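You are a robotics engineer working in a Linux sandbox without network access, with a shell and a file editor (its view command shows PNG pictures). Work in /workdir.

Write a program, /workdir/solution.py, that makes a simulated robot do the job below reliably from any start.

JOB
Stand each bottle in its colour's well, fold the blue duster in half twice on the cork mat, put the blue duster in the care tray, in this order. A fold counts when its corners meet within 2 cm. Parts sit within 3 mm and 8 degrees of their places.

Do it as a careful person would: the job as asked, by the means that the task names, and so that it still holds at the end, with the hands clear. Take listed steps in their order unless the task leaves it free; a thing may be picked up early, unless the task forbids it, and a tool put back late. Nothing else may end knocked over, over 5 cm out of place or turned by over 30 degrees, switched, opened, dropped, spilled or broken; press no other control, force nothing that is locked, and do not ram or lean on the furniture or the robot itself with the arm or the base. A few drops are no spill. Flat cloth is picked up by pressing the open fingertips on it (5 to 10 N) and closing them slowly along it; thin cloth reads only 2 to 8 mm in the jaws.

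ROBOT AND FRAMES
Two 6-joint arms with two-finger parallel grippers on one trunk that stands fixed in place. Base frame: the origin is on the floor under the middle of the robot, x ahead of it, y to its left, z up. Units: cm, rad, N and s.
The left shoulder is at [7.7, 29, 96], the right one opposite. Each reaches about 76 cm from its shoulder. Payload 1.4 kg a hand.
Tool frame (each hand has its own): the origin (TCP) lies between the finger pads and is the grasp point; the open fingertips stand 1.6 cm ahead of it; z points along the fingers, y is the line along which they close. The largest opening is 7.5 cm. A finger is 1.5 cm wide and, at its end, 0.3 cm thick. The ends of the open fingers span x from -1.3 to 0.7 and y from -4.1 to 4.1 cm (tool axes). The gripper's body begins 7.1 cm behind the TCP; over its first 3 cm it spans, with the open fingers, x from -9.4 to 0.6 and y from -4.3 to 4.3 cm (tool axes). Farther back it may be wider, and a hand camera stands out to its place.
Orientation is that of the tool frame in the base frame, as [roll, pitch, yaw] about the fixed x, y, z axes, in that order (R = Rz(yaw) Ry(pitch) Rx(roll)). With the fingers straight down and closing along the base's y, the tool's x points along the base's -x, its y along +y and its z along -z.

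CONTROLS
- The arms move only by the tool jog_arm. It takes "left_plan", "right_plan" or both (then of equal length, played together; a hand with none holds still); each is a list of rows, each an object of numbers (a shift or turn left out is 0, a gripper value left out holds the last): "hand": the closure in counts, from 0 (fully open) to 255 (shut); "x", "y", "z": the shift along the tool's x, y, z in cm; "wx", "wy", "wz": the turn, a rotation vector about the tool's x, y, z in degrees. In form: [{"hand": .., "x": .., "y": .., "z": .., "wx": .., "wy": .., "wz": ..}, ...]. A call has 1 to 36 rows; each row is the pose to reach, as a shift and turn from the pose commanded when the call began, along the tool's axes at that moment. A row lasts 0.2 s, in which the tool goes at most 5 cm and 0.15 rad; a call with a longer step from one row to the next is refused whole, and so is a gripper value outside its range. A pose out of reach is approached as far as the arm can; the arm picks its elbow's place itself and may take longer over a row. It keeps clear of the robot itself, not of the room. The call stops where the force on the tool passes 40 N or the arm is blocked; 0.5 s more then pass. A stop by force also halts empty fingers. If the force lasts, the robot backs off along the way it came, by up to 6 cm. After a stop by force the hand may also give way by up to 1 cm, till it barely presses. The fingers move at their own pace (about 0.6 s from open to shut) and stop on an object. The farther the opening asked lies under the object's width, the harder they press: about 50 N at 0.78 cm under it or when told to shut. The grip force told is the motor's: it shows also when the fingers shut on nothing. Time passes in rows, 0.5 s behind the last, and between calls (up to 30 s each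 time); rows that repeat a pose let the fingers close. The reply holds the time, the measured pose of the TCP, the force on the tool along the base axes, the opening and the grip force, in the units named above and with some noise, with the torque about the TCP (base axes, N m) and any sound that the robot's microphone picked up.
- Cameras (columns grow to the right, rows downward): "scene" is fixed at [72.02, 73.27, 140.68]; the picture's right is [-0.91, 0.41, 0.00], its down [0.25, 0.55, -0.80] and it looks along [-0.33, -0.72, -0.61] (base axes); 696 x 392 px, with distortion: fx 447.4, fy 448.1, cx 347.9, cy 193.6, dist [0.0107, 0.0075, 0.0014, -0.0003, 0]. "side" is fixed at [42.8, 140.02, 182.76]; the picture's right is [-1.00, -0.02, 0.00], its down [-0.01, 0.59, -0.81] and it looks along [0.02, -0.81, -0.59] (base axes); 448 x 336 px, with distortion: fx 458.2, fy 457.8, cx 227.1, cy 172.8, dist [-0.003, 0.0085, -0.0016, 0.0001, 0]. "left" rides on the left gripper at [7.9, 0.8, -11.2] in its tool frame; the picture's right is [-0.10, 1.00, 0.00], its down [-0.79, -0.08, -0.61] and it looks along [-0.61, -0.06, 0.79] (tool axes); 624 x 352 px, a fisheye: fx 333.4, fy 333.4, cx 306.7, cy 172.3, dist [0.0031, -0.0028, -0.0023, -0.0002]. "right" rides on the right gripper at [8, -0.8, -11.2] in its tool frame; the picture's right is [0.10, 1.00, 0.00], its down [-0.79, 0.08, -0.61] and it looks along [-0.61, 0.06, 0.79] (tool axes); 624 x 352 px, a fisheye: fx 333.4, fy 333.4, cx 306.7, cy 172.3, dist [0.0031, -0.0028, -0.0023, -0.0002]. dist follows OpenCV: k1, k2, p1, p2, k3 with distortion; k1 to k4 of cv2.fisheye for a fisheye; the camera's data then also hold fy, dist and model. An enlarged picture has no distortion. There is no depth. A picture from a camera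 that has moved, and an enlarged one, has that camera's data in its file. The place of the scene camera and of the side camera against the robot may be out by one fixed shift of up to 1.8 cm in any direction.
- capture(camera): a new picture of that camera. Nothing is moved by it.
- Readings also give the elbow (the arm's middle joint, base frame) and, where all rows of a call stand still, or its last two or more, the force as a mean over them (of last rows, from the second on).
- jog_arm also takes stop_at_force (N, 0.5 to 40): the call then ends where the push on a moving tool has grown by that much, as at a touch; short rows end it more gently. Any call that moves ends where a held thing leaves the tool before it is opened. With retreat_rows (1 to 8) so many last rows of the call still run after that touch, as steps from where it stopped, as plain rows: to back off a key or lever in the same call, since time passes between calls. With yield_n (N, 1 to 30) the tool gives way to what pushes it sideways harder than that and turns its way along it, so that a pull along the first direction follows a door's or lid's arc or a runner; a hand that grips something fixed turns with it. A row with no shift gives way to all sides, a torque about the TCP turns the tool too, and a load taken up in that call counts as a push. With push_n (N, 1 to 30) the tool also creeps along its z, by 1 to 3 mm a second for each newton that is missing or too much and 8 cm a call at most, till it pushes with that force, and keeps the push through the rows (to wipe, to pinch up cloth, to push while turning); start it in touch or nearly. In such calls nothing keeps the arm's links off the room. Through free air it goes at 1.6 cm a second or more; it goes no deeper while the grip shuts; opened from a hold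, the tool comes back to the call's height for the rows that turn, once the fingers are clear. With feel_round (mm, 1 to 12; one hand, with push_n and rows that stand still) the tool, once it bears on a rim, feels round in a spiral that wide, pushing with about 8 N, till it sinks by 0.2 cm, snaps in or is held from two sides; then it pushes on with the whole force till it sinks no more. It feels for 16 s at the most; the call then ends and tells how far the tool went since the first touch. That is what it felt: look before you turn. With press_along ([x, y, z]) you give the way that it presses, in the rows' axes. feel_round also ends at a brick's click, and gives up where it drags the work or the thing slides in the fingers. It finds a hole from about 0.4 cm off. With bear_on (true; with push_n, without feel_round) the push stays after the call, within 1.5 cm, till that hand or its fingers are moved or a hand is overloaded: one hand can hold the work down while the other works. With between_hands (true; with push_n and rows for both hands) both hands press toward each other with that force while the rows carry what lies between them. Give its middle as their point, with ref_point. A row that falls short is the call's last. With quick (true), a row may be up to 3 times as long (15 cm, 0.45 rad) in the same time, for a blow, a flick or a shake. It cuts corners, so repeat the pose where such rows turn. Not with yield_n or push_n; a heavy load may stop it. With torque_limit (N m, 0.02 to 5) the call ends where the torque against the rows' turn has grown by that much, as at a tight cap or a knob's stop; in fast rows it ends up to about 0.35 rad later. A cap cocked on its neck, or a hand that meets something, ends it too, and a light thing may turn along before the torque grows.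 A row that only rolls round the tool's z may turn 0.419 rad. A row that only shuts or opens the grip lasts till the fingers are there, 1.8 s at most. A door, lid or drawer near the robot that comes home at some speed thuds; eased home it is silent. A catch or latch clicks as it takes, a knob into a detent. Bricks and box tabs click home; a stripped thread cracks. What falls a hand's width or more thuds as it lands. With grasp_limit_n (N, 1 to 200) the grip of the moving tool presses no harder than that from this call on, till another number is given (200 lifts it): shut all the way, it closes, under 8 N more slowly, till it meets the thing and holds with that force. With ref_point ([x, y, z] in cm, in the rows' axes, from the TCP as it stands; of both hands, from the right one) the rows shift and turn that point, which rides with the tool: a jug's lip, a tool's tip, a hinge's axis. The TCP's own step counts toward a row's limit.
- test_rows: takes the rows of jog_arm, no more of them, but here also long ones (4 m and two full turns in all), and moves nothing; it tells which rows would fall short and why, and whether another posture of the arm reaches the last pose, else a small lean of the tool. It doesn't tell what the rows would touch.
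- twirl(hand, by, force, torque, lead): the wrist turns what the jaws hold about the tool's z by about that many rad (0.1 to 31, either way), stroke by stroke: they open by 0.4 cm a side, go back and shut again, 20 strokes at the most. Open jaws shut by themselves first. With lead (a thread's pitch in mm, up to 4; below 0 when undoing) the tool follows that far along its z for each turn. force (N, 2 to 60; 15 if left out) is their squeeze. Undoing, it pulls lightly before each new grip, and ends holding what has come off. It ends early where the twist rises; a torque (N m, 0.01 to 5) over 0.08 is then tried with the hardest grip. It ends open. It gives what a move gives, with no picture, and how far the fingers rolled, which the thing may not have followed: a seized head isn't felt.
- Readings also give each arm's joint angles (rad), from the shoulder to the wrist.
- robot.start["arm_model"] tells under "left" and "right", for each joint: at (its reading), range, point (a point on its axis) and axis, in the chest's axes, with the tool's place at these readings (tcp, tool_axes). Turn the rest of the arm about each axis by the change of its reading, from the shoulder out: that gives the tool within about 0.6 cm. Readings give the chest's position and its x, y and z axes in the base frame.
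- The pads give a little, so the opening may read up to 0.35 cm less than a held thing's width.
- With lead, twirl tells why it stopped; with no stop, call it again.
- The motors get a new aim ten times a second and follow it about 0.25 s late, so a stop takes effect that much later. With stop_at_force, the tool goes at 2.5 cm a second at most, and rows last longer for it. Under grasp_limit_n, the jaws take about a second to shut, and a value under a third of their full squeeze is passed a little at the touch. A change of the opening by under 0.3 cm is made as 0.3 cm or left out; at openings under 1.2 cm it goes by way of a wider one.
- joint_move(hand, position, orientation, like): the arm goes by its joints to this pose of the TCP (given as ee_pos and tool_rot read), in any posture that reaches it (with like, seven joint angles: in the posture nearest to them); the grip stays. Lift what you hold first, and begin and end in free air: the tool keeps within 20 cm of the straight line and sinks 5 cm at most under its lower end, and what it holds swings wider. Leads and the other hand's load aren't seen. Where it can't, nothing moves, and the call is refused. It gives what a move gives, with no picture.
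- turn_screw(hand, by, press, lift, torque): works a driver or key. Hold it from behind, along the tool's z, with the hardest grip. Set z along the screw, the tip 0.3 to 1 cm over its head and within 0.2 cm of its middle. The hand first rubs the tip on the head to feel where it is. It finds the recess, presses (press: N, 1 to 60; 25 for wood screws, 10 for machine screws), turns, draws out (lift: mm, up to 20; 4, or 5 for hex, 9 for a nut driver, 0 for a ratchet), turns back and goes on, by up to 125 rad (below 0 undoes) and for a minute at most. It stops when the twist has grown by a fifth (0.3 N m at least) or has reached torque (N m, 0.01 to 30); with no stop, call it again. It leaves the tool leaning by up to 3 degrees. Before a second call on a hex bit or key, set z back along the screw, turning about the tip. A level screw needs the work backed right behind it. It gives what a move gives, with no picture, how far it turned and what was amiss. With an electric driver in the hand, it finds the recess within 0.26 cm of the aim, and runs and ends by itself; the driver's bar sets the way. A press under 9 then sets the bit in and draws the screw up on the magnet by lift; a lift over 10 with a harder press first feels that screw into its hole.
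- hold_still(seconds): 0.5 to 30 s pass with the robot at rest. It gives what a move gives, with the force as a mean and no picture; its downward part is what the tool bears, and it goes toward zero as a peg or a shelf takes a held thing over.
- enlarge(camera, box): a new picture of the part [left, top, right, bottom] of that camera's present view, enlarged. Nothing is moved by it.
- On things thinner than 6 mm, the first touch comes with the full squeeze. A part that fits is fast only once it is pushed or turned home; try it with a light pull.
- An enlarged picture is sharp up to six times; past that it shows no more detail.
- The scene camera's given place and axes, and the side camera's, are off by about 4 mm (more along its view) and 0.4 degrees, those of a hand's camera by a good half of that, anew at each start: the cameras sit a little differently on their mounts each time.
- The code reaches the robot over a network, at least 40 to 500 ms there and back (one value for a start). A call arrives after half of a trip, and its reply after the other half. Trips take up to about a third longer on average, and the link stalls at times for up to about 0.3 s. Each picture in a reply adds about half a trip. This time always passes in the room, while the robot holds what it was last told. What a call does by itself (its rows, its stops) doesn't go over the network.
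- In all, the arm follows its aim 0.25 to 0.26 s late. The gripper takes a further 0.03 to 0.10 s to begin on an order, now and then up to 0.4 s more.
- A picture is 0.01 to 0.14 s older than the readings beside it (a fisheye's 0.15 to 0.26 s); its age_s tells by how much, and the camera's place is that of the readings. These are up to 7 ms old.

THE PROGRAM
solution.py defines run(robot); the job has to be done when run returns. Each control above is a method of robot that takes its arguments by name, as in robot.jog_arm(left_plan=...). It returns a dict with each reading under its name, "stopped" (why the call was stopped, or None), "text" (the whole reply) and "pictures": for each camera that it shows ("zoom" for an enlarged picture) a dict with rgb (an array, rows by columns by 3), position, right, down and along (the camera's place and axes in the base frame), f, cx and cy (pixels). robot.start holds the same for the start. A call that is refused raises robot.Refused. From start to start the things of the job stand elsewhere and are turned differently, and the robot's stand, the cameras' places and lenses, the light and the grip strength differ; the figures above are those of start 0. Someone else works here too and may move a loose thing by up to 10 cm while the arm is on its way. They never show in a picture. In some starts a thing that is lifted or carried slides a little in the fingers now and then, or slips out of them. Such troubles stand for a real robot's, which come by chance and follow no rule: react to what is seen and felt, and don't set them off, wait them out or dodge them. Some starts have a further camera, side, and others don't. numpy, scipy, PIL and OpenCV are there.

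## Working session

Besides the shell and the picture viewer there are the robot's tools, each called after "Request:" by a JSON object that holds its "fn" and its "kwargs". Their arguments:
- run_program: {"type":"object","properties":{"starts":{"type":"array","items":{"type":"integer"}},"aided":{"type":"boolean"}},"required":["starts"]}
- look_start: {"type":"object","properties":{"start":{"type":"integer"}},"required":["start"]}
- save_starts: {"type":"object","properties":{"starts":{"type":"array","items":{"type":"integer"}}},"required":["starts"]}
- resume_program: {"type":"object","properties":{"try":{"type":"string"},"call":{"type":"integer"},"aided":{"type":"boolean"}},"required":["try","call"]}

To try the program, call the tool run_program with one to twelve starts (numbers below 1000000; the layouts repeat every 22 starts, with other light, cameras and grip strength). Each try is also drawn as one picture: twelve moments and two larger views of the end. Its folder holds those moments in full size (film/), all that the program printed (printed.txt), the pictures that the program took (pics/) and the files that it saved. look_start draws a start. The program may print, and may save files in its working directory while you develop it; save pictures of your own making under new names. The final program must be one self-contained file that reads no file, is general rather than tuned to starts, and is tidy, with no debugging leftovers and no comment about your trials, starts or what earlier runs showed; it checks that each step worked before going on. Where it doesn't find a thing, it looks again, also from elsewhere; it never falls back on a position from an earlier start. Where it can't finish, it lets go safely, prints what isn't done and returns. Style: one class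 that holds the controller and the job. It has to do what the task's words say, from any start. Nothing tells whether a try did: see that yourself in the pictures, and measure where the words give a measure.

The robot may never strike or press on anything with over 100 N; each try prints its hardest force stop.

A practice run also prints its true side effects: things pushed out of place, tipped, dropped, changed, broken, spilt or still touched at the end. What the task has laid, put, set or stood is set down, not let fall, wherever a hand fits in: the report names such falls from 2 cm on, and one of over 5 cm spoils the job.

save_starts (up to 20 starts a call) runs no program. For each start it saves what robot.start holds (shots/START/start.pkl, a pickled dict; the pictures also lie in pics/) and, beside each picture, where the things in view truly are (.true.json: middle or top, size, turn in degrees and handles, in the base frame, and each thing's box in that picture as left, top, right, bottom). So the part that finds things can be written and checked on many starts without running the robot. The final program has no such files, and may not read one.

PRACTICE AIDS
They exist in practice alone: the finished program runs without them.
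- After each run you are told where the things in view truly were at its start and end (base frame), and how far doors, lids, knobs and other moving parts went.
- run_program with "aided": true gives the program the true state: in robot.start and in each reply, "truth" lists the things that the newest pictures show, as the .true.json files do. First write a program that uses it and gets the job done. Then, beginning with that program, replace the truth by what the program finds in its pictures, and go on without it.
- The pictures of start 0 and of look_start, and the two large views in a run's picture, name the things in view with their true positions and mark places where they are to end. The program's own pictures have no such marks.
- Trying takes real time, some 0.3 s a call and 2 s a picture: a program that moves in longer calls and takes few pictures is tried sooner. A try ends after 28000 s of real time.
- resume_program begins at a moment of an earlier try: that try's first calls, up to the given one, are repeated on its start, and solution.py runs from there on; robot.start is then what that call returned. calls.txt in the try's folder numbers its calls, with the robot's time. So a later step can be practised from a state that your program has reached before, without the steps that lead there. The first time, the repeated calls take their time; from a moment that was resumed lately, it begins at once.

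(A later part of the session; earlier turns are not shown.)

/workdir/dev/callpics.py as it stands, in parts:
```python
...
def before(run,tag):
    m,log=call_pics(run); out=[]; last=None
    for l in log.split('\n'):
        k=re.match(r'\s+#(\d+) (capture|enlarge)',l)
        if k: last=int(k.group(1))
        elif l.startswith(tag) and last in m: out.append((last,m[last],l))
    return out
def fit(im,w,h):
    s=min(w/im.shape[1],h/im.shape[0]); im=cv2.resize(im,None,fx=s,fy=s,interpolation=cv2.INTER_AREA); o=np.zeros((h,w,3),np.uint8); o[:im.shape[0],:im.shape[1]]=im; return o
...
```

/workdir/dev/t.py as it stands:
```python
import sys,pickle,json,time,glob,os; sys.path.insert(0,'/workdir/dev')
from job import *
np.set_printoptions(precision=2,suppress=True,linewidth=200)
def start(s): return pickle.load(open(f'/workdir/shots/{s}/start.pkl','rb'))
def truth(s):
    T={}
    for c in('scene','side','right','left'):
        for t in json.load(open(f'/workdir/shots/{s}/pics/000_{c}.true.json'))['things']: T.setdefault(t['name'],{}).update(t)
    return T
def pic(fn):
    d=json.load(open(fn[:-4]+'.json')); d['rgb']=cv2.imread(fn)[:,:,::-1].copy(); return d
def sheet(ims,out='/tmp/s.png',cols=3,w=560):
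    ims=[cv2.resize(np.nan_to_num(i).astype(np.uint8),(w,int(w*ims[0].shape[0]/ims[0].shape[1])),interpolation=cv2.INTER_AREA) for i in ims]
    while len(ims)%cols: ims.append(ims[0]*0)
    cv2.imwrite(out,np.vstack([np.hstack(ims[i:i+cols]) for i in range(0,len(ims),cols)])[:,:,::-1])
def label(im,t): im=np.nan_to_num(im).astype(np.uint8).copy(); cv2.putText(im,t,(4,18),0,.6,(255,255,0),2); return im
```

View /tmp/s.png

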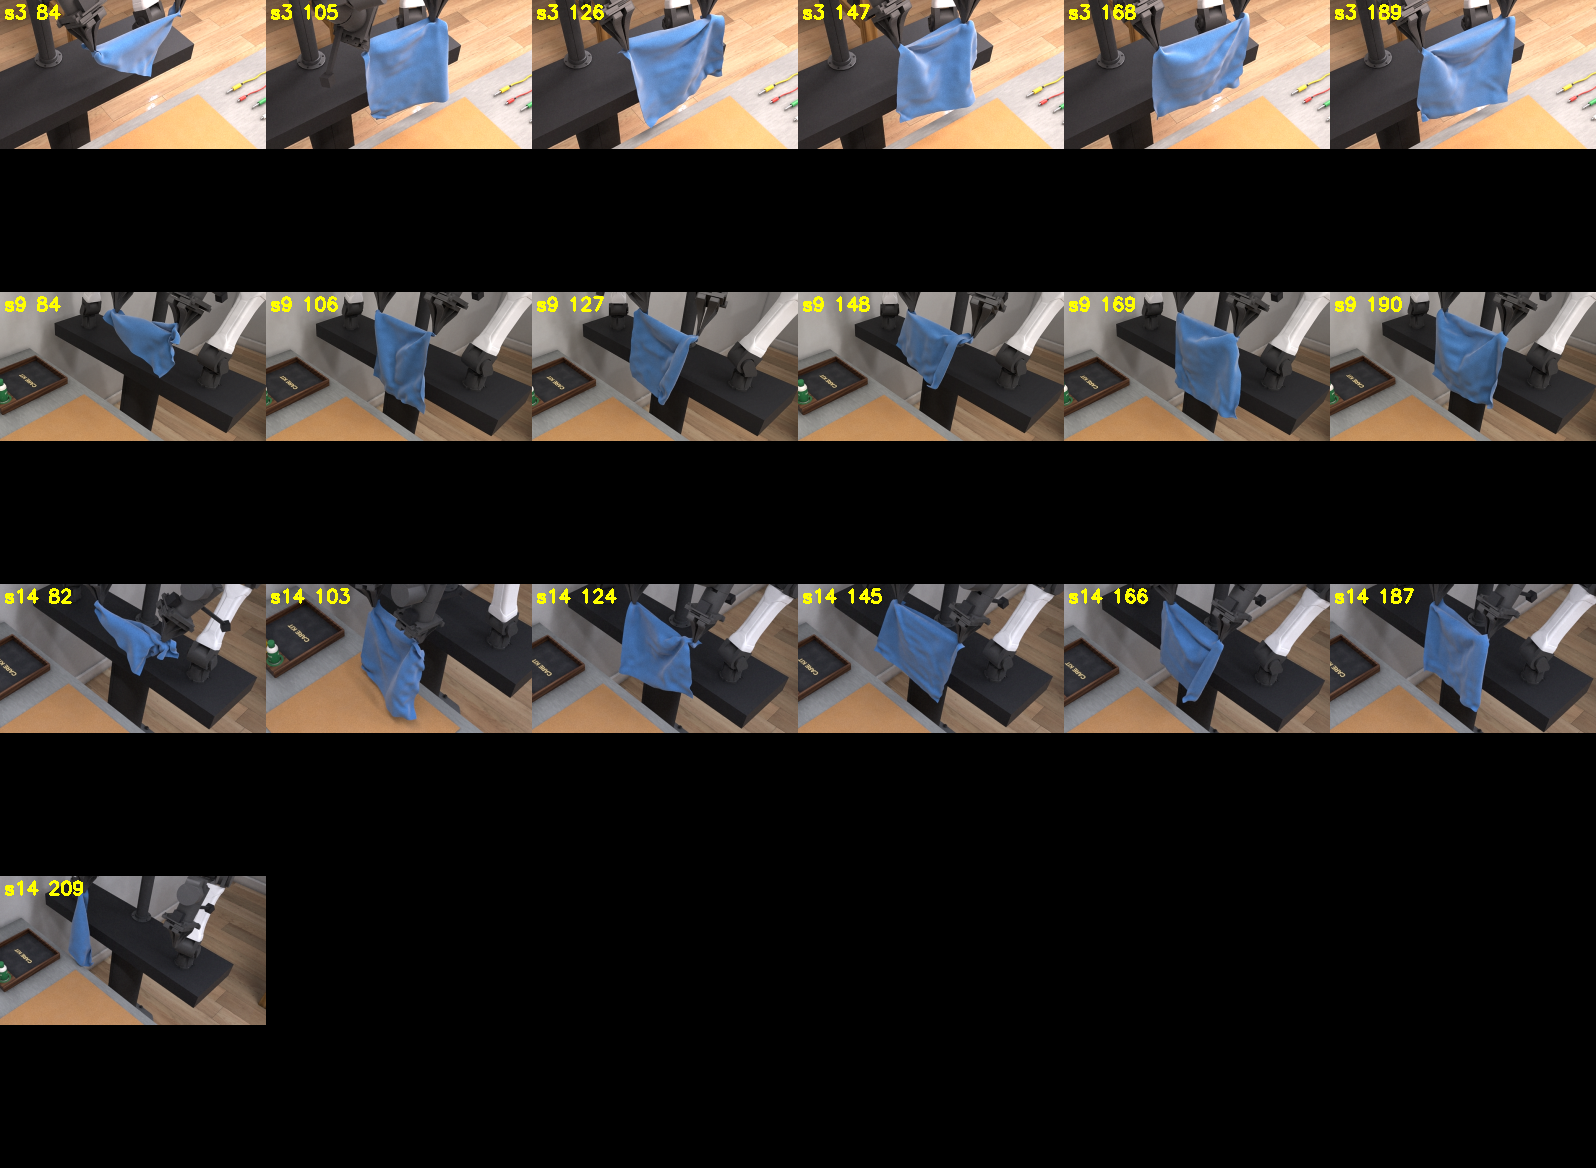

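```bash
cd /workdir/dev; for s in 3 4 9 12; do echo == $s; sed -n '/^STAGE drawn/,$p' ../runs/018_start$s/log.txt | grep -E "^(STAGE (drawn|placed)|under|EXP|TRUE|MAP)" | sed 's/0,/,/g; s/0)/)/g; s/open.*//' | awk '/^TRUE/{n++; if(n>4) next} /^MAP/{next} {print}' | cut -c1-150; done; python - <<'E'
from callpics import *
ims=[]
for s in (3,4,9,12):
    r=f'018_start{s}'
    for n,f,l in before(r,'STAGE')[:4]: ims.append(label(fit(np.clip(pic(f)['rgb']*1.3,0,255).astype(np.uint8),400,226),f's{s} {n} '+l.split()[1]))
sheet(ims,cols=4,w=400)
E
```

```text
== 3
STAGE drawn 191 [9.4 7.5 2.9] [ 10.1 -16.7   4.1]
TRUE corners ((-10.1, 7.6, 0.1), (8.9, 8.4, 2.0), (8.2, -16.7, 3.3), (-9.3, -20.7, 1.1)) 
TRUE corners ((-10.1, 7.6, 0.1), (-13.1, 8.4, 3.0), (-14.1, -16.6, 3.7), (-9.3, -20.6, 1.2)) 
under left [-10.   8.] None
under right [ -7.4 -21.2] [ -8.42 -21.31]
STAGE placed 199 [-8.5  5.2  1.1] [ -7.3 -18.4   1.2]
TRUE corners ((-10.7, 7.7, 0.1), (-9.5, 6.2, 1.1), (-9.4, -18.6, 1.2), (-9.4, -20.5, 1.3)) 
TRUE corners ((-12.4, 7.3, 0.2), (-10.5, 8.2, 0.9), (-9.5, -19.5, 0.4), (-9.8, -21.2, 1.1)) 
EXP left variant 3 w 0.36 z [4.5 0.1] gap [7.68]
EXP right variant 0 w 0.22 z [7.3 0.9] gap [7.96]
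EXP left variant 4 w 0.22 z [0.1 5.1] gap [8.43]
EXP right variant 1 w 0.30 z [6.1 4.4] gap [2.96]
EXP left variant 0 w 0.68 z [7.2 4.9] gap [6.08]
EXP right variant 2 w 0.38 z [6.6 5.9] gap [1.84]
== 4
STAGE drawn 167 [6.9 7.6 3.4] [  6.9 -16.7   3.7]
TRUE corners ((-14.0, -23.1, 0.0), (5.8, -16.7, 2.6), (5.7, 7.4, 3.1), (-18.9, 5.9, 0.1)) 
TRUE corners ((-14.0, -23.1, 0.0), (-16.3, -16.8, 3.4), (-16.6, 7.2, 3.6), (-18.9, 5.9, 0.1)) 
under left [-18.8   5.6] None
under right [-14.  -22.8] [-14.2  -23.13]
STAGE placed 175 [-16.9   3.    1.2] [-13.1 -19.9   1.7]
TRUE corners ((-14.0, -23.1, 0.1), (-14.6, -20.3, 1.6), (-18.0, 2.8, 1.5), (-19.0, 5.8, 0.1)) 
TRUE corners ((-14.5, -22.1, 0.1), (-14.7, -20.0, 0.3), (-19.1, 5.5, 0.1), (-19.0, 6.5, 0.1)) 
EXP left variant 4 w 0.24 z [6.9 5.6] gap [2.14]
EXP right variant 1 w 0.34 z [5.8 5.7] gap [0.17]
EXP left variant 0 w 0.29 z [3.7 6. ] gap [3.83]
EXP right variant 2 w 0.29 z [2.5 1.2] gap [1.49]
EXP left variant 1 w 0.29 z [6.7 9.2] gap [3.66]
EXP right variant 3 w 0.82 z [0.1 0.6] gap [1.39]
== 9
STAGE drawn 192 [6.6 6.9 3. ] [  7.2 -16.    4.1]
TRUE corners ((-15.2, -18.1, 0.1), (-11.3, 7.9, 0.1), (5.4, 7.9, 2.0), (5.6, -15.7, 4.5)) 
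TRUE corners ((-15.6, -18.1, 0.1), (-11.0, 8.0, 0.1), (-16.6, 7.8, 2.8), (-16.0, -15.9, 4.4)) 
under left [-14.8   7.4] [-15.2    7.41]
under right [-15.2 -17.6] [-15.55 -17.77]
STAGE placed 200 [-14.    5.8   1. ] [-14.4 -16.2   1. ]
TRUE corners ((-15.6, -18.1, 0.4), (-10.7, 8.1, 0.1), (-15.3, 7.1, 0.1), (-15.3, -16.1, 2.0)) 
TRUE corners ((-15.9, -17.3, 0.1), (-10.6, 7.6, 0.1), (-15.8, 10.1, 0.4), (-16.5, -16.4, 1.2)) 
EXP left variant 4 w 0.52 z [0.1 1. ] gap [5.24]
EXP right variant 1 w 0.22 z [7.4 0.2] gap [7.51]
EXP left variant 0 w 0.37 z [6.1 5.7] gap [4.18]
EXP right variant 2 w 0.26 z [8.  5.9] gap [3.35]
EXP left variant 1 w 0.67 z [6.  5.1] gap [2.48]
EXP right variant 3 w 0.33 z [1.1 0.1] gap [2.35]
== 12
STAGE drawn 195 [11.   7.5  3.4] [ 11.1 -16.8   3.9]
TRUE corners ((-5.0, -19.6, 0.1), (-12.6, 5.0, 0.1), (9.6, 7.5, 3.5), (9.6, -16.7, 3.3)) 
TRUE corners ((-5.0, -19.7, 0.1), (-12.6, 5.0, 0.1), (-12.5, 7.3, 3.9), (-12.6, -16.8, 3.2)) 
under left [-13.2   4.2] [-13.35   5.01]
under right [-11.4 -16.4] None
STAGE placed 203 [-12.3   6.    1. ] [-10.2 -17.3   0.9]
TRUE corners ((-5.4, -20.5, 0.1), (-12.6, 5.0, 0.1), (-13.6, 6.2, 1.2), (-11.6, -17.3, 1.1)) 
TRUE corners ((-7.1, -22.3, -0.2), (-14.7, 4.0, 0.1), (-13.7, 7.1, 0.9), (-11.0, -17.7, 0.1)) 
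EXP left variant 2 w 0.30 z [9.4 7.4] gap [5.05]
EXP right variant 4 w 0.21 z [0.1 0.6] gap [7.94]
EXP left variant 3 w 0.44 z [1.  0.1] gap [5.05]
EXP right variant 0 w 0.18 z [3.2 5.7] gap [2.79]
EXP left variant 4 w 0.00 z [0.1 0.1] gap [4.73]
EXP right variant 1 w 0.30 z [6.7 3.4] gap [3.51]
```

View /tmp/s.png

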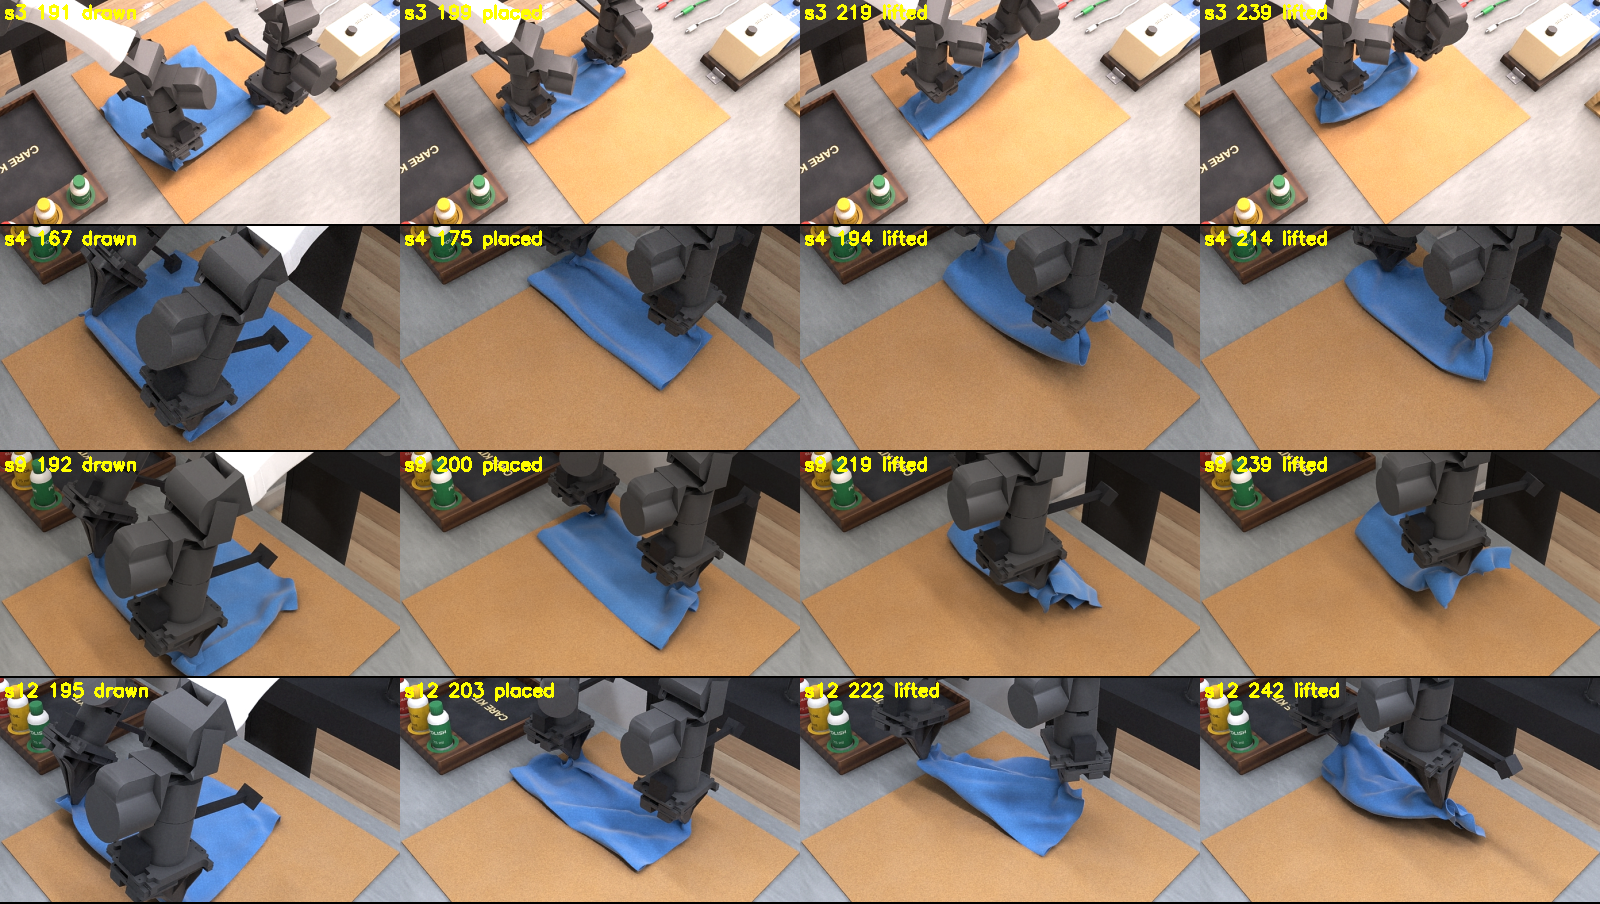

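```bash
cd /workdir; ls; ls src dev; wc -l src/*; cat solution.py
```

```text
dev
pics
runs
shots
solution.py
src
start0
dev:
__pycache__
build.sh
callpics.py
chk.py
ctl.py
edges.py
harness.py
job.py
kin.py
maps.py
multi.py
ps.py
sum.py
t.py
tools.py
why.py

src:
00_head.py
10_geom.py
20_outline.py
30_ctl.py
40_bottles.py
50_duster.py
60_fold.py
   62 src/00_head.py
  331 src/10_geom.py
  119 src/20_outline.py
  291 src/30_ctl.py
  226 src/40_bottles.py
  271 src/50_duster.py
   36 src/60_fold.py
 1336 total
import sys; sys.path.insert(0,'/workdir/dev')
from harness import *
def run(robot):
    j=Dev(Spy(robot)); st=start_no(); j.rounds=7
    def f():
        j.get_bearings(); j.stand_bottles(); j.save()
        for _ in range(2):
            duster,spots=j.open_duster(); j.save()
            if j.fold_once(duster,spots): break
        for r in range(3):
            m=j.survey_duster(); j.save()
            k=j.corners(False); order=np.argsort(-k[:,1]); spots={}; idx={}
            along=unit(k[order[:2],:2].mean(0)-k[order[2:],:2].mean(0)); e=-across(along)
            for h,side,ii,v in (('left',1,order[:2],(st+r)%5),('right',-1,order[2:],(st+r+2)%5)):
                N=k[ii[np.argmin(k[ii,2])],:2]; n=-side*along; u=unit(e+n)
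                sp=[make_spot(N+1.2*e+2.2*n,n,3.6),make_spot(N+1.5*e+1.5*n,n,5),make_spot(N+2*u,u,6),make_spot(N+7*e+1.3*n,e,5),make_spot(N+7*e+1.5*n,n,5)][v]
                if v==3: sp.slide,sp.force=0,10
                spots[h]=sp; idx[h]=(ii,v)
            j.planned(m,spots)
            j.holds_duster=lambda h:True
            j.pinch(spots,m); del j.holds_duster
            hd={h:j.heading(h) for h in HANDS}
            j.lead({h:[j.tip(h)+4*UP] for h in HANDS},hd); j.stage('lifted'); k=j.corners(False)
            for h in HANDS: j.note('EXP',h,'variant',idx[h][1],'w',j.opening(h),'z',k[idx[h][0],2]-j.mat[2],'gap',norm(np.diff(k[idx[h][0]],axis=0)))
            j.put_down(HANDS,True)
        j.survey_duster()
    guarded(j,f)
```

```bash
cd /workdir; cat src/00_head.py src/10_geom.py
```

```text
"""Stand three bottles in their wells, fold the duster twice on the cork mat, put it in the tray.

Lengths are in cm and angles in rad unless a name says otherwise. All places are in a world
frame that is tied to the cork mat: its edges locate the fixed cameras and calibrate both arms.
"""
import itertools
import time
from types import SimpleNamespace

import cv2
import numpy as np
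from scipy import ndimage
from scipy.optimize import least_squares
from scipy.spatial.transform import Rotation

HANDS = ("left", "right")
UP = np.array([0.0, 0.0, 1.0])
DOWN = np.diag([-1.0, 1.0, -1.0])
SQUARE = np.array([[-0.5, -0.5], [0.5, -0.5], [0.5, 0.5], [-0.5, 0.5]])

# The gripper.
FULL_OPENING = 7.5
FINGERTIP = np.array([0.2, 0.0, 1.6])
STEADYING_TIME = 0.35  # s: a hand camera's picture is older than the readings
# Balls (x, y, z, radius in tool axes) that hold the hand behind its fingers, camera included.
HAND_BALLS = np.array([
    [-2, -2.2, -8.6, 2.7], [-2, 2.2, -8.6, 2.7], [-7, -2.2, -8.6, 2.7], [-7, 2.2, -8.6, 2.7],
    [-4.4, 0, -12.5, 3.8], [-4.4, 0, -17, 4.2], [-9, 0, -17, 3.8],
    [1.5, 0, -12, 1.1], [3.5, 0, -12, 1.1], [5.5, 0, -12, 1.1], [8.2, 0, -11.7, 2.0]])
# The same for one finger, with y counted from its pad.
FINGER_BALLS = np.array([[0, 0.2, 0.9, 0.7], [-0.8, 0.4, -1, 1.1], [-1.8, 0.7, -3.2, 1.6],
                         [-2.5, 1.0, -5.6, 2.1], [-6, 1.0, -5.8, 2.0]])

# How far out from a shoulder and how far up a hand camera meets the shelf and the arm's column.
SHELF_CORNER, COLUMN_CORNER = (12.0, -7.0), (8.0, 9.0)

# Sizes of the things of the job.
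MAT_SIDE, MAT_THICKNESS = 42.0, 0.3
COLOURS = ("red", "yellow", "green")
BOTTLE_RADIUS, BOTTLE_HEIGHT, LABEL_SPAN = 1.78, 10.8, (2.5, 7.5)
CAP_RADIUS, CAP_SPAN = 1.04, (8.95, 10.75)
RING_RADII = 2.07, 2.8
TRAY_SIZE, TRAY_HEIGHT, TRAY_FLOOR = np.array([29.6, 23.6]), 3.0, 0.6
WELLS_FROM_TRAY_MIDDLE, WELLS_FROM_TRAY_BED = 11.6, 14.6

# How a bottle is handled: height of the grip on it, opening of the fingers, their force in N,
# the hand's distance for a last look, and the lift that clears the tray's rim.
BOTTLE_GRASP_HEIGHT, BOTTLE_OPENING, BOTTLE_GRIP, STAND_OFF, CARRY_HEIGHT = 5.8, 6.0, 40, 8.5, 4.5

# The duster's side, the cells of its map, and the push in N for a pinch.
DUSTER_SIDE, MAP_STEP, REACH = 29.7, 0.2, 67.0

# Spread of an arm's errors: joint offsets, sag of three joints, base shift, base turn,
# shift and turn of the hand camera on its mount.
ARM_SPREAD = np.r_[[0.035] * 6, [0.01] * 3, [2.0] * 3, [0.015] * 3, [0.2] * 3, [0.005] * 3]
CAMERA_SPREAD = np.r_[[1.0] * 3, [0.007] * 3]


class Unfinished(Exception):
    """A step of the job could not be done."""


# ---------------------------------------------------------------- geometry

def norm(v):
    return np.linalg.norm(v, axis=-1)


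def unit(v):
    v = np.asarray(v, float)
    return v / (norm(v)[..., None] + 1e-12)


def turn(vector):
    """Rotation matrix of a rotation vector."""
    return cv2.Rodrigues(np.asarray(vector, float))[0]


def turn_vector(matrix):
    return Rotation.from_matrix(matrix).as_rotvec()


def wrap(angle, period=2 * np.pi):
    return (angle + period / 2) % period - period / 2


def bearing(v):
    return np.arctan2(v[1], v[0])


def direction(angle):
    return np.array([np.cos(angle), np.sin(angle)])


def across(v):
    """A plane vector turned a quarter to the left."""
    return np.stack([-v[..., 1], v[..., 0]], -1)


def at_height(xy, z):
    xy = np.asarray(xy, float)[..., :2]
    return np.concatenate([xy, np.broadcast_to(z, xy.shape[:-1])[..., None]], -1)


def rectangle(centre, yaw, size):
    """Corners of a rectangle in the plane, counter-clockwise."""
    return centre[:2] + (SQUARE * size) @ turn(UP * yaw)[:2, :2].T


def tool_axes(heading, tilt, roll=0.0):
    """Fingers leaning by `tilt` from straight down toward `heading`, rolled about themselves."""
    return turn(UP * heading) @ turn([0, -tilt, 0]) @ DOWN @ turn(UP * roll)


def make_row(shift=(0, 0, 0), spin=(0, 0, 0), opening=None):
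    row = dict(zip(("x", "y", "z", "wx", "wy", "wz"), np.r_[shift, np.degrees(spin)].tolist()))
    if opening is not None:
        row["hand"] = int(round(255 * (1 - opening / FULL_OPENING)))
    return row


# ---------------------------------------------------------------- kinematics

def arm_geometry(model, chest):
    """Link lengths and joint conventions of an arm, from the robot's own model."""
    used = [0, 1, 3, 4, 5, 6]
    point, axis = np.array(model["point"])[used] + chest, unit(np.array(model["axis"])[used])
    tcp, axes = np.array(model["tcp"]) + chest, np.array(model["tool_axes"]).T
    wrist = point[4] + axis[4] * ((point[5] - point[4]) @ axis[4])
    arm = SimpleNamespace(
        point=point, axis=axis, tcp=tcp, axes=Rotation.from_matrix(axes).as_matrix(),
        at=np.array(model["at"])[used], range=np.array(model["range"])[used],
        base=at_height(point[0], point[1, 2]), shoulder=norm(point[1, :2] - point[0, :2]),
        links=norm(np.diff([*point[1:4], wrist], axis=0)), hand=axes.T @ (tcp - wrist))
    arm.sign = np.sign([axis[0, 2], 1, 1, 1, axis[4] @ np.cross(axes[:, 2], axis[1]),
                        axis[5] @ axes[:, 2]])
    arm.zero = arm.at - arm.sign * link_angles(arm, tcp, axes)[0]
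    return arm


def link_angles(arm, position, axes):
    """Closed-form angles of the six links for a tool pose, and the reach that is left."""
    upper, fore, last = arm.links
    wrist = position - axes @ arm.hand - arm.base
    heading = bearing(wrist)
    cos, sin = np.cos(heading), np.sin(heading)
    x, z = (np.array([[cos, sin, 0], [-sin, cos, 0], [0, 0, 1]]) @ axes).T[::2]
    pitch = np.arctan2(z[0], z[2]) % (2 * np.pi)
    out = np.hypot(*wrist[:2]) - arm.shoulder - last * np.sin(pitch)
    rise = wrist[2] - last * np.cos(pitch)
    span = np.hypot(out, rise)
    elbow = np.arccos(np.clip((span ** 2 - upper ** 2 - fore ** 2) / (2 * upper * fore), -1, 1))
    shoulder = np.arctan2(out, rise) - np.arctan2(fore * np.sin(elbow),
                                                  upper + fore * np.cos(elbow))
    roll = np.arctan2(-x[1], (x[0] * z[2] - x[2] * z[0]))
    angles = [heading, shoulder, elbow, pitch - shoulder - elbow,
              np.arcsin(np.clip(z[1], -1, 1)), -roll]
    return np.array(angles), upper + fore - span


def inverse(arm, position, axes):
    """Joint readings for a tool pose, and how far they stay from any limit (below 0: beyond)."""
    angles, reach = link_angles(arm, position, axes)
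    joints = arm.zero + arm.sign * angles
    margin = min((joints - arm.range[:, 0]).min(), (arm.range[:, 1] - joints).min(), reach / 8)
    return joints, margin


def forward(arm, joints):
    """Tool position and axes for joint readings, and a point on each joint's axis."""
    axes, shift, points = np.eye(3), np.zeros(3), []
    for point, axis, angle in zip(arm.point, arm.axis, joints - arm.at):
        points.append(axes @ point + shift)
        axes = axes @ turn(axis * angle)
        shift = points[-1] - axes @ point
    return axes @ arm.tcp + shift, axes @ arm.axes, np.array(points)


def true_pose(arm, error, position, axes):
    """Where the tool really is when it reads this pose."""
    joints = inverse(arm, position, axes)[0]
    read_position, read_axes, points = forward(arm, joints)
    lever = (points[4, :2] - points[1:4, :2]) @ unit(points[4, :2] - arm.base[:2])
    sag = np.r_[0, error[6:9] * lever / [40, 25, 7], 0, 0]
    bent_position, bent_axes, _ = forward(arm, joints + error[:6] + sag)
    lean = turn(error[12:15])
    position = bent_position + position - read_position
    return (arm.base + error[9:12] + lean @ (position - arm.base),
            lean @ bent_axes @ read_axes.T @ axes)


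def read_pose(arm, error, position, axes):
    """The pose that the tool reads when it really is at this one."""
    guess = position, axes
    for _ in range(3):
        real = true_pose(arm, error, *guess)
        guess = guess[0] + position - real[0], axes @ real[1].T @ guess[1]
    return guess


# ---------------------------------------------------------------- pictures

def project(view, points):
    """Pixels of world points; those behind the camera come out far off the picture."""
    local = (np.asarray(points, float) - view.position) @ view.axes
    k = view.dist
    if view.fisheye:
        radius = norm(local[..., :2]) + 1e-9
        angle = np.arctan2(radius, local[..., 2])
        flat = local[..., :2] * (angle * np.polyval([*k[3::-1], 1], angle ** 2) / radius)[..., None]
    else:
        x, y = np.moveaxis(local[..., :2] / np.maximum(local[..., 2:], 1e-3), -1, 0).clip(-3, 3)
        square = x * x + y * y
        gain = np.polyval([k[4], k[1], k[0], 1], square)
        flat = np.stack([x * gain + 2 * k[2] * x * y + k[3] * (square + 2 * x * x),
                         y * gain + 2 * k[3] * x * y + k[2] * (square + 2 * y * y)], -1)
    return np.where(local[..., 2:] > 0.1, flat * view.focal + view.centre, -1e4)


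def sight_lines(view, pixels):
    """Unit rays through pixels, in the camera's own axes."""
    flat = ((np.asarray(pixels, float) - view.centre) / view.focal).reshape(-1, 1, 2)
    undistort = cv2.fisheye.undistortPoints if view.fisheye else cv2.undistortPoints
    return unit(at_height(undistort(flat, np.eye(3), view.dist)[:, 0], 1.0))


def back_project(view, pixels, z):
    """World points at height z that are seen at these pixels."""
    rays = sight_lines(view, pixels) @ view.axes.T
    return view.position + rays * ((z - view.position[2]) / rays[:, 2])[:, None]


def sample(image, pixels):
    """Values of a float picture at a grid of pixels; NaN outside it."""
    return cv2.remap(image, pixels.astype(np.float32), None, cv2.INTER_LINEAR,
                     borderMode=cv2.BORDER_CONSTANT, borderValue=(np.nan,) * 3)


def plane_grid(centre, half, step):
    """World x, y of the cells of a square map; the column is x and the row is y."""
    ticks = np.arange(-half, half + step / 2, step)
    return np.stack(np.meshgrid(ticks, ticks), -1) + centre[:2]


def warmth(rgb):
    """High for cork, about zero for the bench, and well below zero for the duster."""
    return (rgb[..., 0] - rgb[..., 2]) / (rgb.sum(-1) + 12)


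def shows_colour(rgb, colour):
    """Which values of a white-balanced picture have this colour."""
    rgb = np.nan_to_num(rgb)
    top = rgb.max(-1) + 4
    redder, greener = (rgb[..., 0] - rgb[..., 1]) / top, (rgb[..., 1] - rgb[..., 2]) / top
    if colour == "red":
        return (redder - greener > 0.33) & (top > 35)
    if colour == "yellow":
        return (greener > 0.35) & (redder > 0.05) & (redder < greener - 0.1) & (top > 60)
    return (redder < -0.15) & (greener > 0.15) & (top > 30)


def bottle_rim(view, foot, axis):
    """Points on the outline of a bottle's foot, label and cap in a picture, and points inside."""
    offset = view.position - foot
    toward = unit(offset - axis * (offset @ axis))
    side = np.cross(axis, toward)
    rim, inside = [], []
    for radius, (low, high) in ((BOTTLE_RADIUS - 0.02, (0.1, LABEL_SPAN[0])),
                                (BOTTLE_RADIUS, LABEL_SPAN), (CAP_RADIUS, CAP_SPAN)):
        def surface(angle, z):
            return foot + z * axis + radius * (np.cos(angle) * toward + np.sin(angle) * side)

        top_shows = radius == CAP_RADIUS and offset @ axis > high
        for angle in np.linspace(-0.9, 0.9, 7):
            for point, inward in ((surface(angle, low), axis),
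                                  (surface(angle + np.pi * top_shows, high), -axis)):
                rim.append(point)
                inside.append(point + 0.1 * inward)
        grazing = np.arccos(min(radius / (offset @ toward), 1))
        for sign, z in itertools.product((-1, 1), np.arange(low + 0.3, high, 0.4)):
            rim.append(surface(sign * grazing, z))
            inside.append(rim[-1] - 0.1 * sign * side)
    return np.array(rim), np.array(inside)


def ring_rim(view, centre, axis):
    """Points on both rims of a well's ring, and points inside its colour."""
    spokes = at_height(direction(np.arange(0, 2 * np.pi, 0.13)).T, 0)
    inner, outer = RING_RADII
    return (centre + np.r_[inner * spokes, outer * spokes],
            centre + np.r_[(inner + 0.1) * spokes, (outer - 0.1) * spokes])


def blank_out(view, points):
    """Mark the part of a picture that lies between these points as unknown."""
    pixels = project(view, points.reshape(-1, 3))
    pixels = pixels[pixels[:, 0] > -1e3]
    if len(pixels) > 2:
        cv2.fillConvexPoly(view.rgb, cv2.convexHull(pixels.round().astype(np.int32)), (np.nan,) * 3)


def fit_rims(colour, views, rims, origin, axis, spread):
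    """Fit a bottle or a ring to pictures; `spread` is the doubt in x, y, z and its lean.

    Returns its origin, its axis and the share of its rims that fits."""
    def placed(x):
        spin, pivot = turn(np.r_[x[3:] * spread[3], 0]), BOTTLE_GRASP_HEIGHT * axis
        return origin + x[:3] * spread[:3] + pivot - spin @ pivot, spin

    def misfit(x):
        base, spin = placed(x)
        return np.concatenate([x] + [
            np.arcsinh(((project(view, base + rim @ spin.T) - pixels) * inward).sum(1) / 0.7)
            for view, rim, pixels, inward in seen])

    x = np.zeros(5)
    for reach, sought in ((0.9, colour), (0.5, colour), (0.4, None), (0.25, None), (0.15, None)):
        base, spin = placed(x)
        seen, count = [], 0
        for view in views:
            rim, inside = rims(view, base, spin @ axis)
            pixels_per_cm = view.focal[0] / norm(view.position - rim.mean(0))
            found, pixels, inward = rim_edges(view, sought, rim, inside,
                                              max(2.0, reach * pixels_per_cm))
            seen.append((view, (rim[found] - base) @ spin, pixels[found], inward[found]))
            count += len(rim)
        fit = least_squares(misfit, x, max_nfev=15)
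        x = fit.x
    base, spin = placed(x)
    return base, spin @ axis, (abs(fit.fun[5:]) < 1.5).sum() / count


def rim_edges(view, colour, rim, inside, reach):
    """Edges near rim points, of a colour or else of any kind: which were found, the pixels and
    the ways along which they were sought."""
    pixels = project(view, rim)
    inward = unit(project(view, inside) - pixels)
    steps = np.arange(-reach - 2, reach + 2.1, 0.5)
    strips = sum(sample(view.rgb, (pixels + k * across(inward))[:, None]
                        + steps[:, None] * inward[:, None]) for k in (-1, 0, 1)) / 3
    contrast = np.nan_to_num(norm(strips[:, 6:-2] ** 0.5 - strips[:, 2:-6] ** 0.5))
    if colour:
        has = shows_colour(strips, colour)
        contrast *= has[:, 8:] & ~has[:, :-8]
    best = (contrast * np.exp(-(steps[4:-4] / reach) ** 2 / 2)).argmax(1)
    peak = contrast[np.arange(len(rim)), best]
    weight = np.maximum(contrast - 0.7 * peak[:, None], 0)
    weight *= abs(steps[4:-4] - steps[4:-4][best, None]) < 2.1
    shift = weight @ steps[4:-4] / (weight.sum(1) + 1e-9)
    return peak > 1.0, pixels + shift[:, None] * inward, inward


def mat_edge_rays(view, corners, reach):
    """Rays to the mat's rim, sought within `reach` pixels of where it is expected.

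    Returns the rays in the camera's axes and, for each, the two ends of its edge."""
    image = cv2.GaussianBlur(view.rgb, (0, 0), 0.8)
    steps = np.arange(-reach - 5, reach + 5.1, 0.5)
    found, ends = [], []
    for side in range(4):
        first, second = corners[side], corners[(side + 1) % 4]
        inward = at_height(across(unit(second - first)), 0)
        points = first + np.linspace(0.03, 0.97, 36)[:, None] * (second - first)
        pixels = project(view, points)
        normal = across(unit(project(view, points + 0.1 * unit(second - first)) - pixels))
        normal *= np.sign(((project(view, points + 0.1 * inward) - pixels) * normal).sum(1))[:, None]
        strips = np.nan_to_num(sample(image, pixels[:, None] + steps[:, None] * normal[:, None]))
        warm, light = warmth(strips), strips.sum(-1)
        outer, inner = np.s_[:, :-14], np.s_[:, 14:]
        ratio = light[outer] / (light[inner] + 1)
        plausible = ((light[inner] > 100) & (ratio > 0.6) & (ratio < 1.7)
                     & (abs(warm[outer]) < 0.13) & (warm[inner] > 0.1) & (warm[inner] < 0.4))
        rise = (warm[inner] - warm[outer]) * plausible
        for row, best in enumerate(rise.argmax(1)):
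            if rise[row, best] > 0.11 and 3 <= best < rise.shape[1] - 3:
                window = np.s_[best - 3:best + 18]
                slope = np.diff(warm[row, window])
                slope = np.maximum(slope - 0.2 * slope.max(), 0)
                shift = slope @ (steps[window][1:] - 0.25) / slope.sum()
                found.append(pixels[row] + shift * normal[row])
                flank_shows = (view.position - first) @ inward < 0
                ends.append(np.array([first, second]) - UP * MAT_THICKNESS * flank_shows / 2)
    if len(found) < 12:
        return None
    return sight_lines(view, found), np.array(ends)


def edge_misfit(position, axes, rays, ends):
    """How far rays pass from their edges, in thousandths of a rad."""
    planes = unit(np.cross(ends[:, 0] - position, ends[:, 1] - position))
    return 1000 * ((rays @ axes.T) * planes).sum(1)
```

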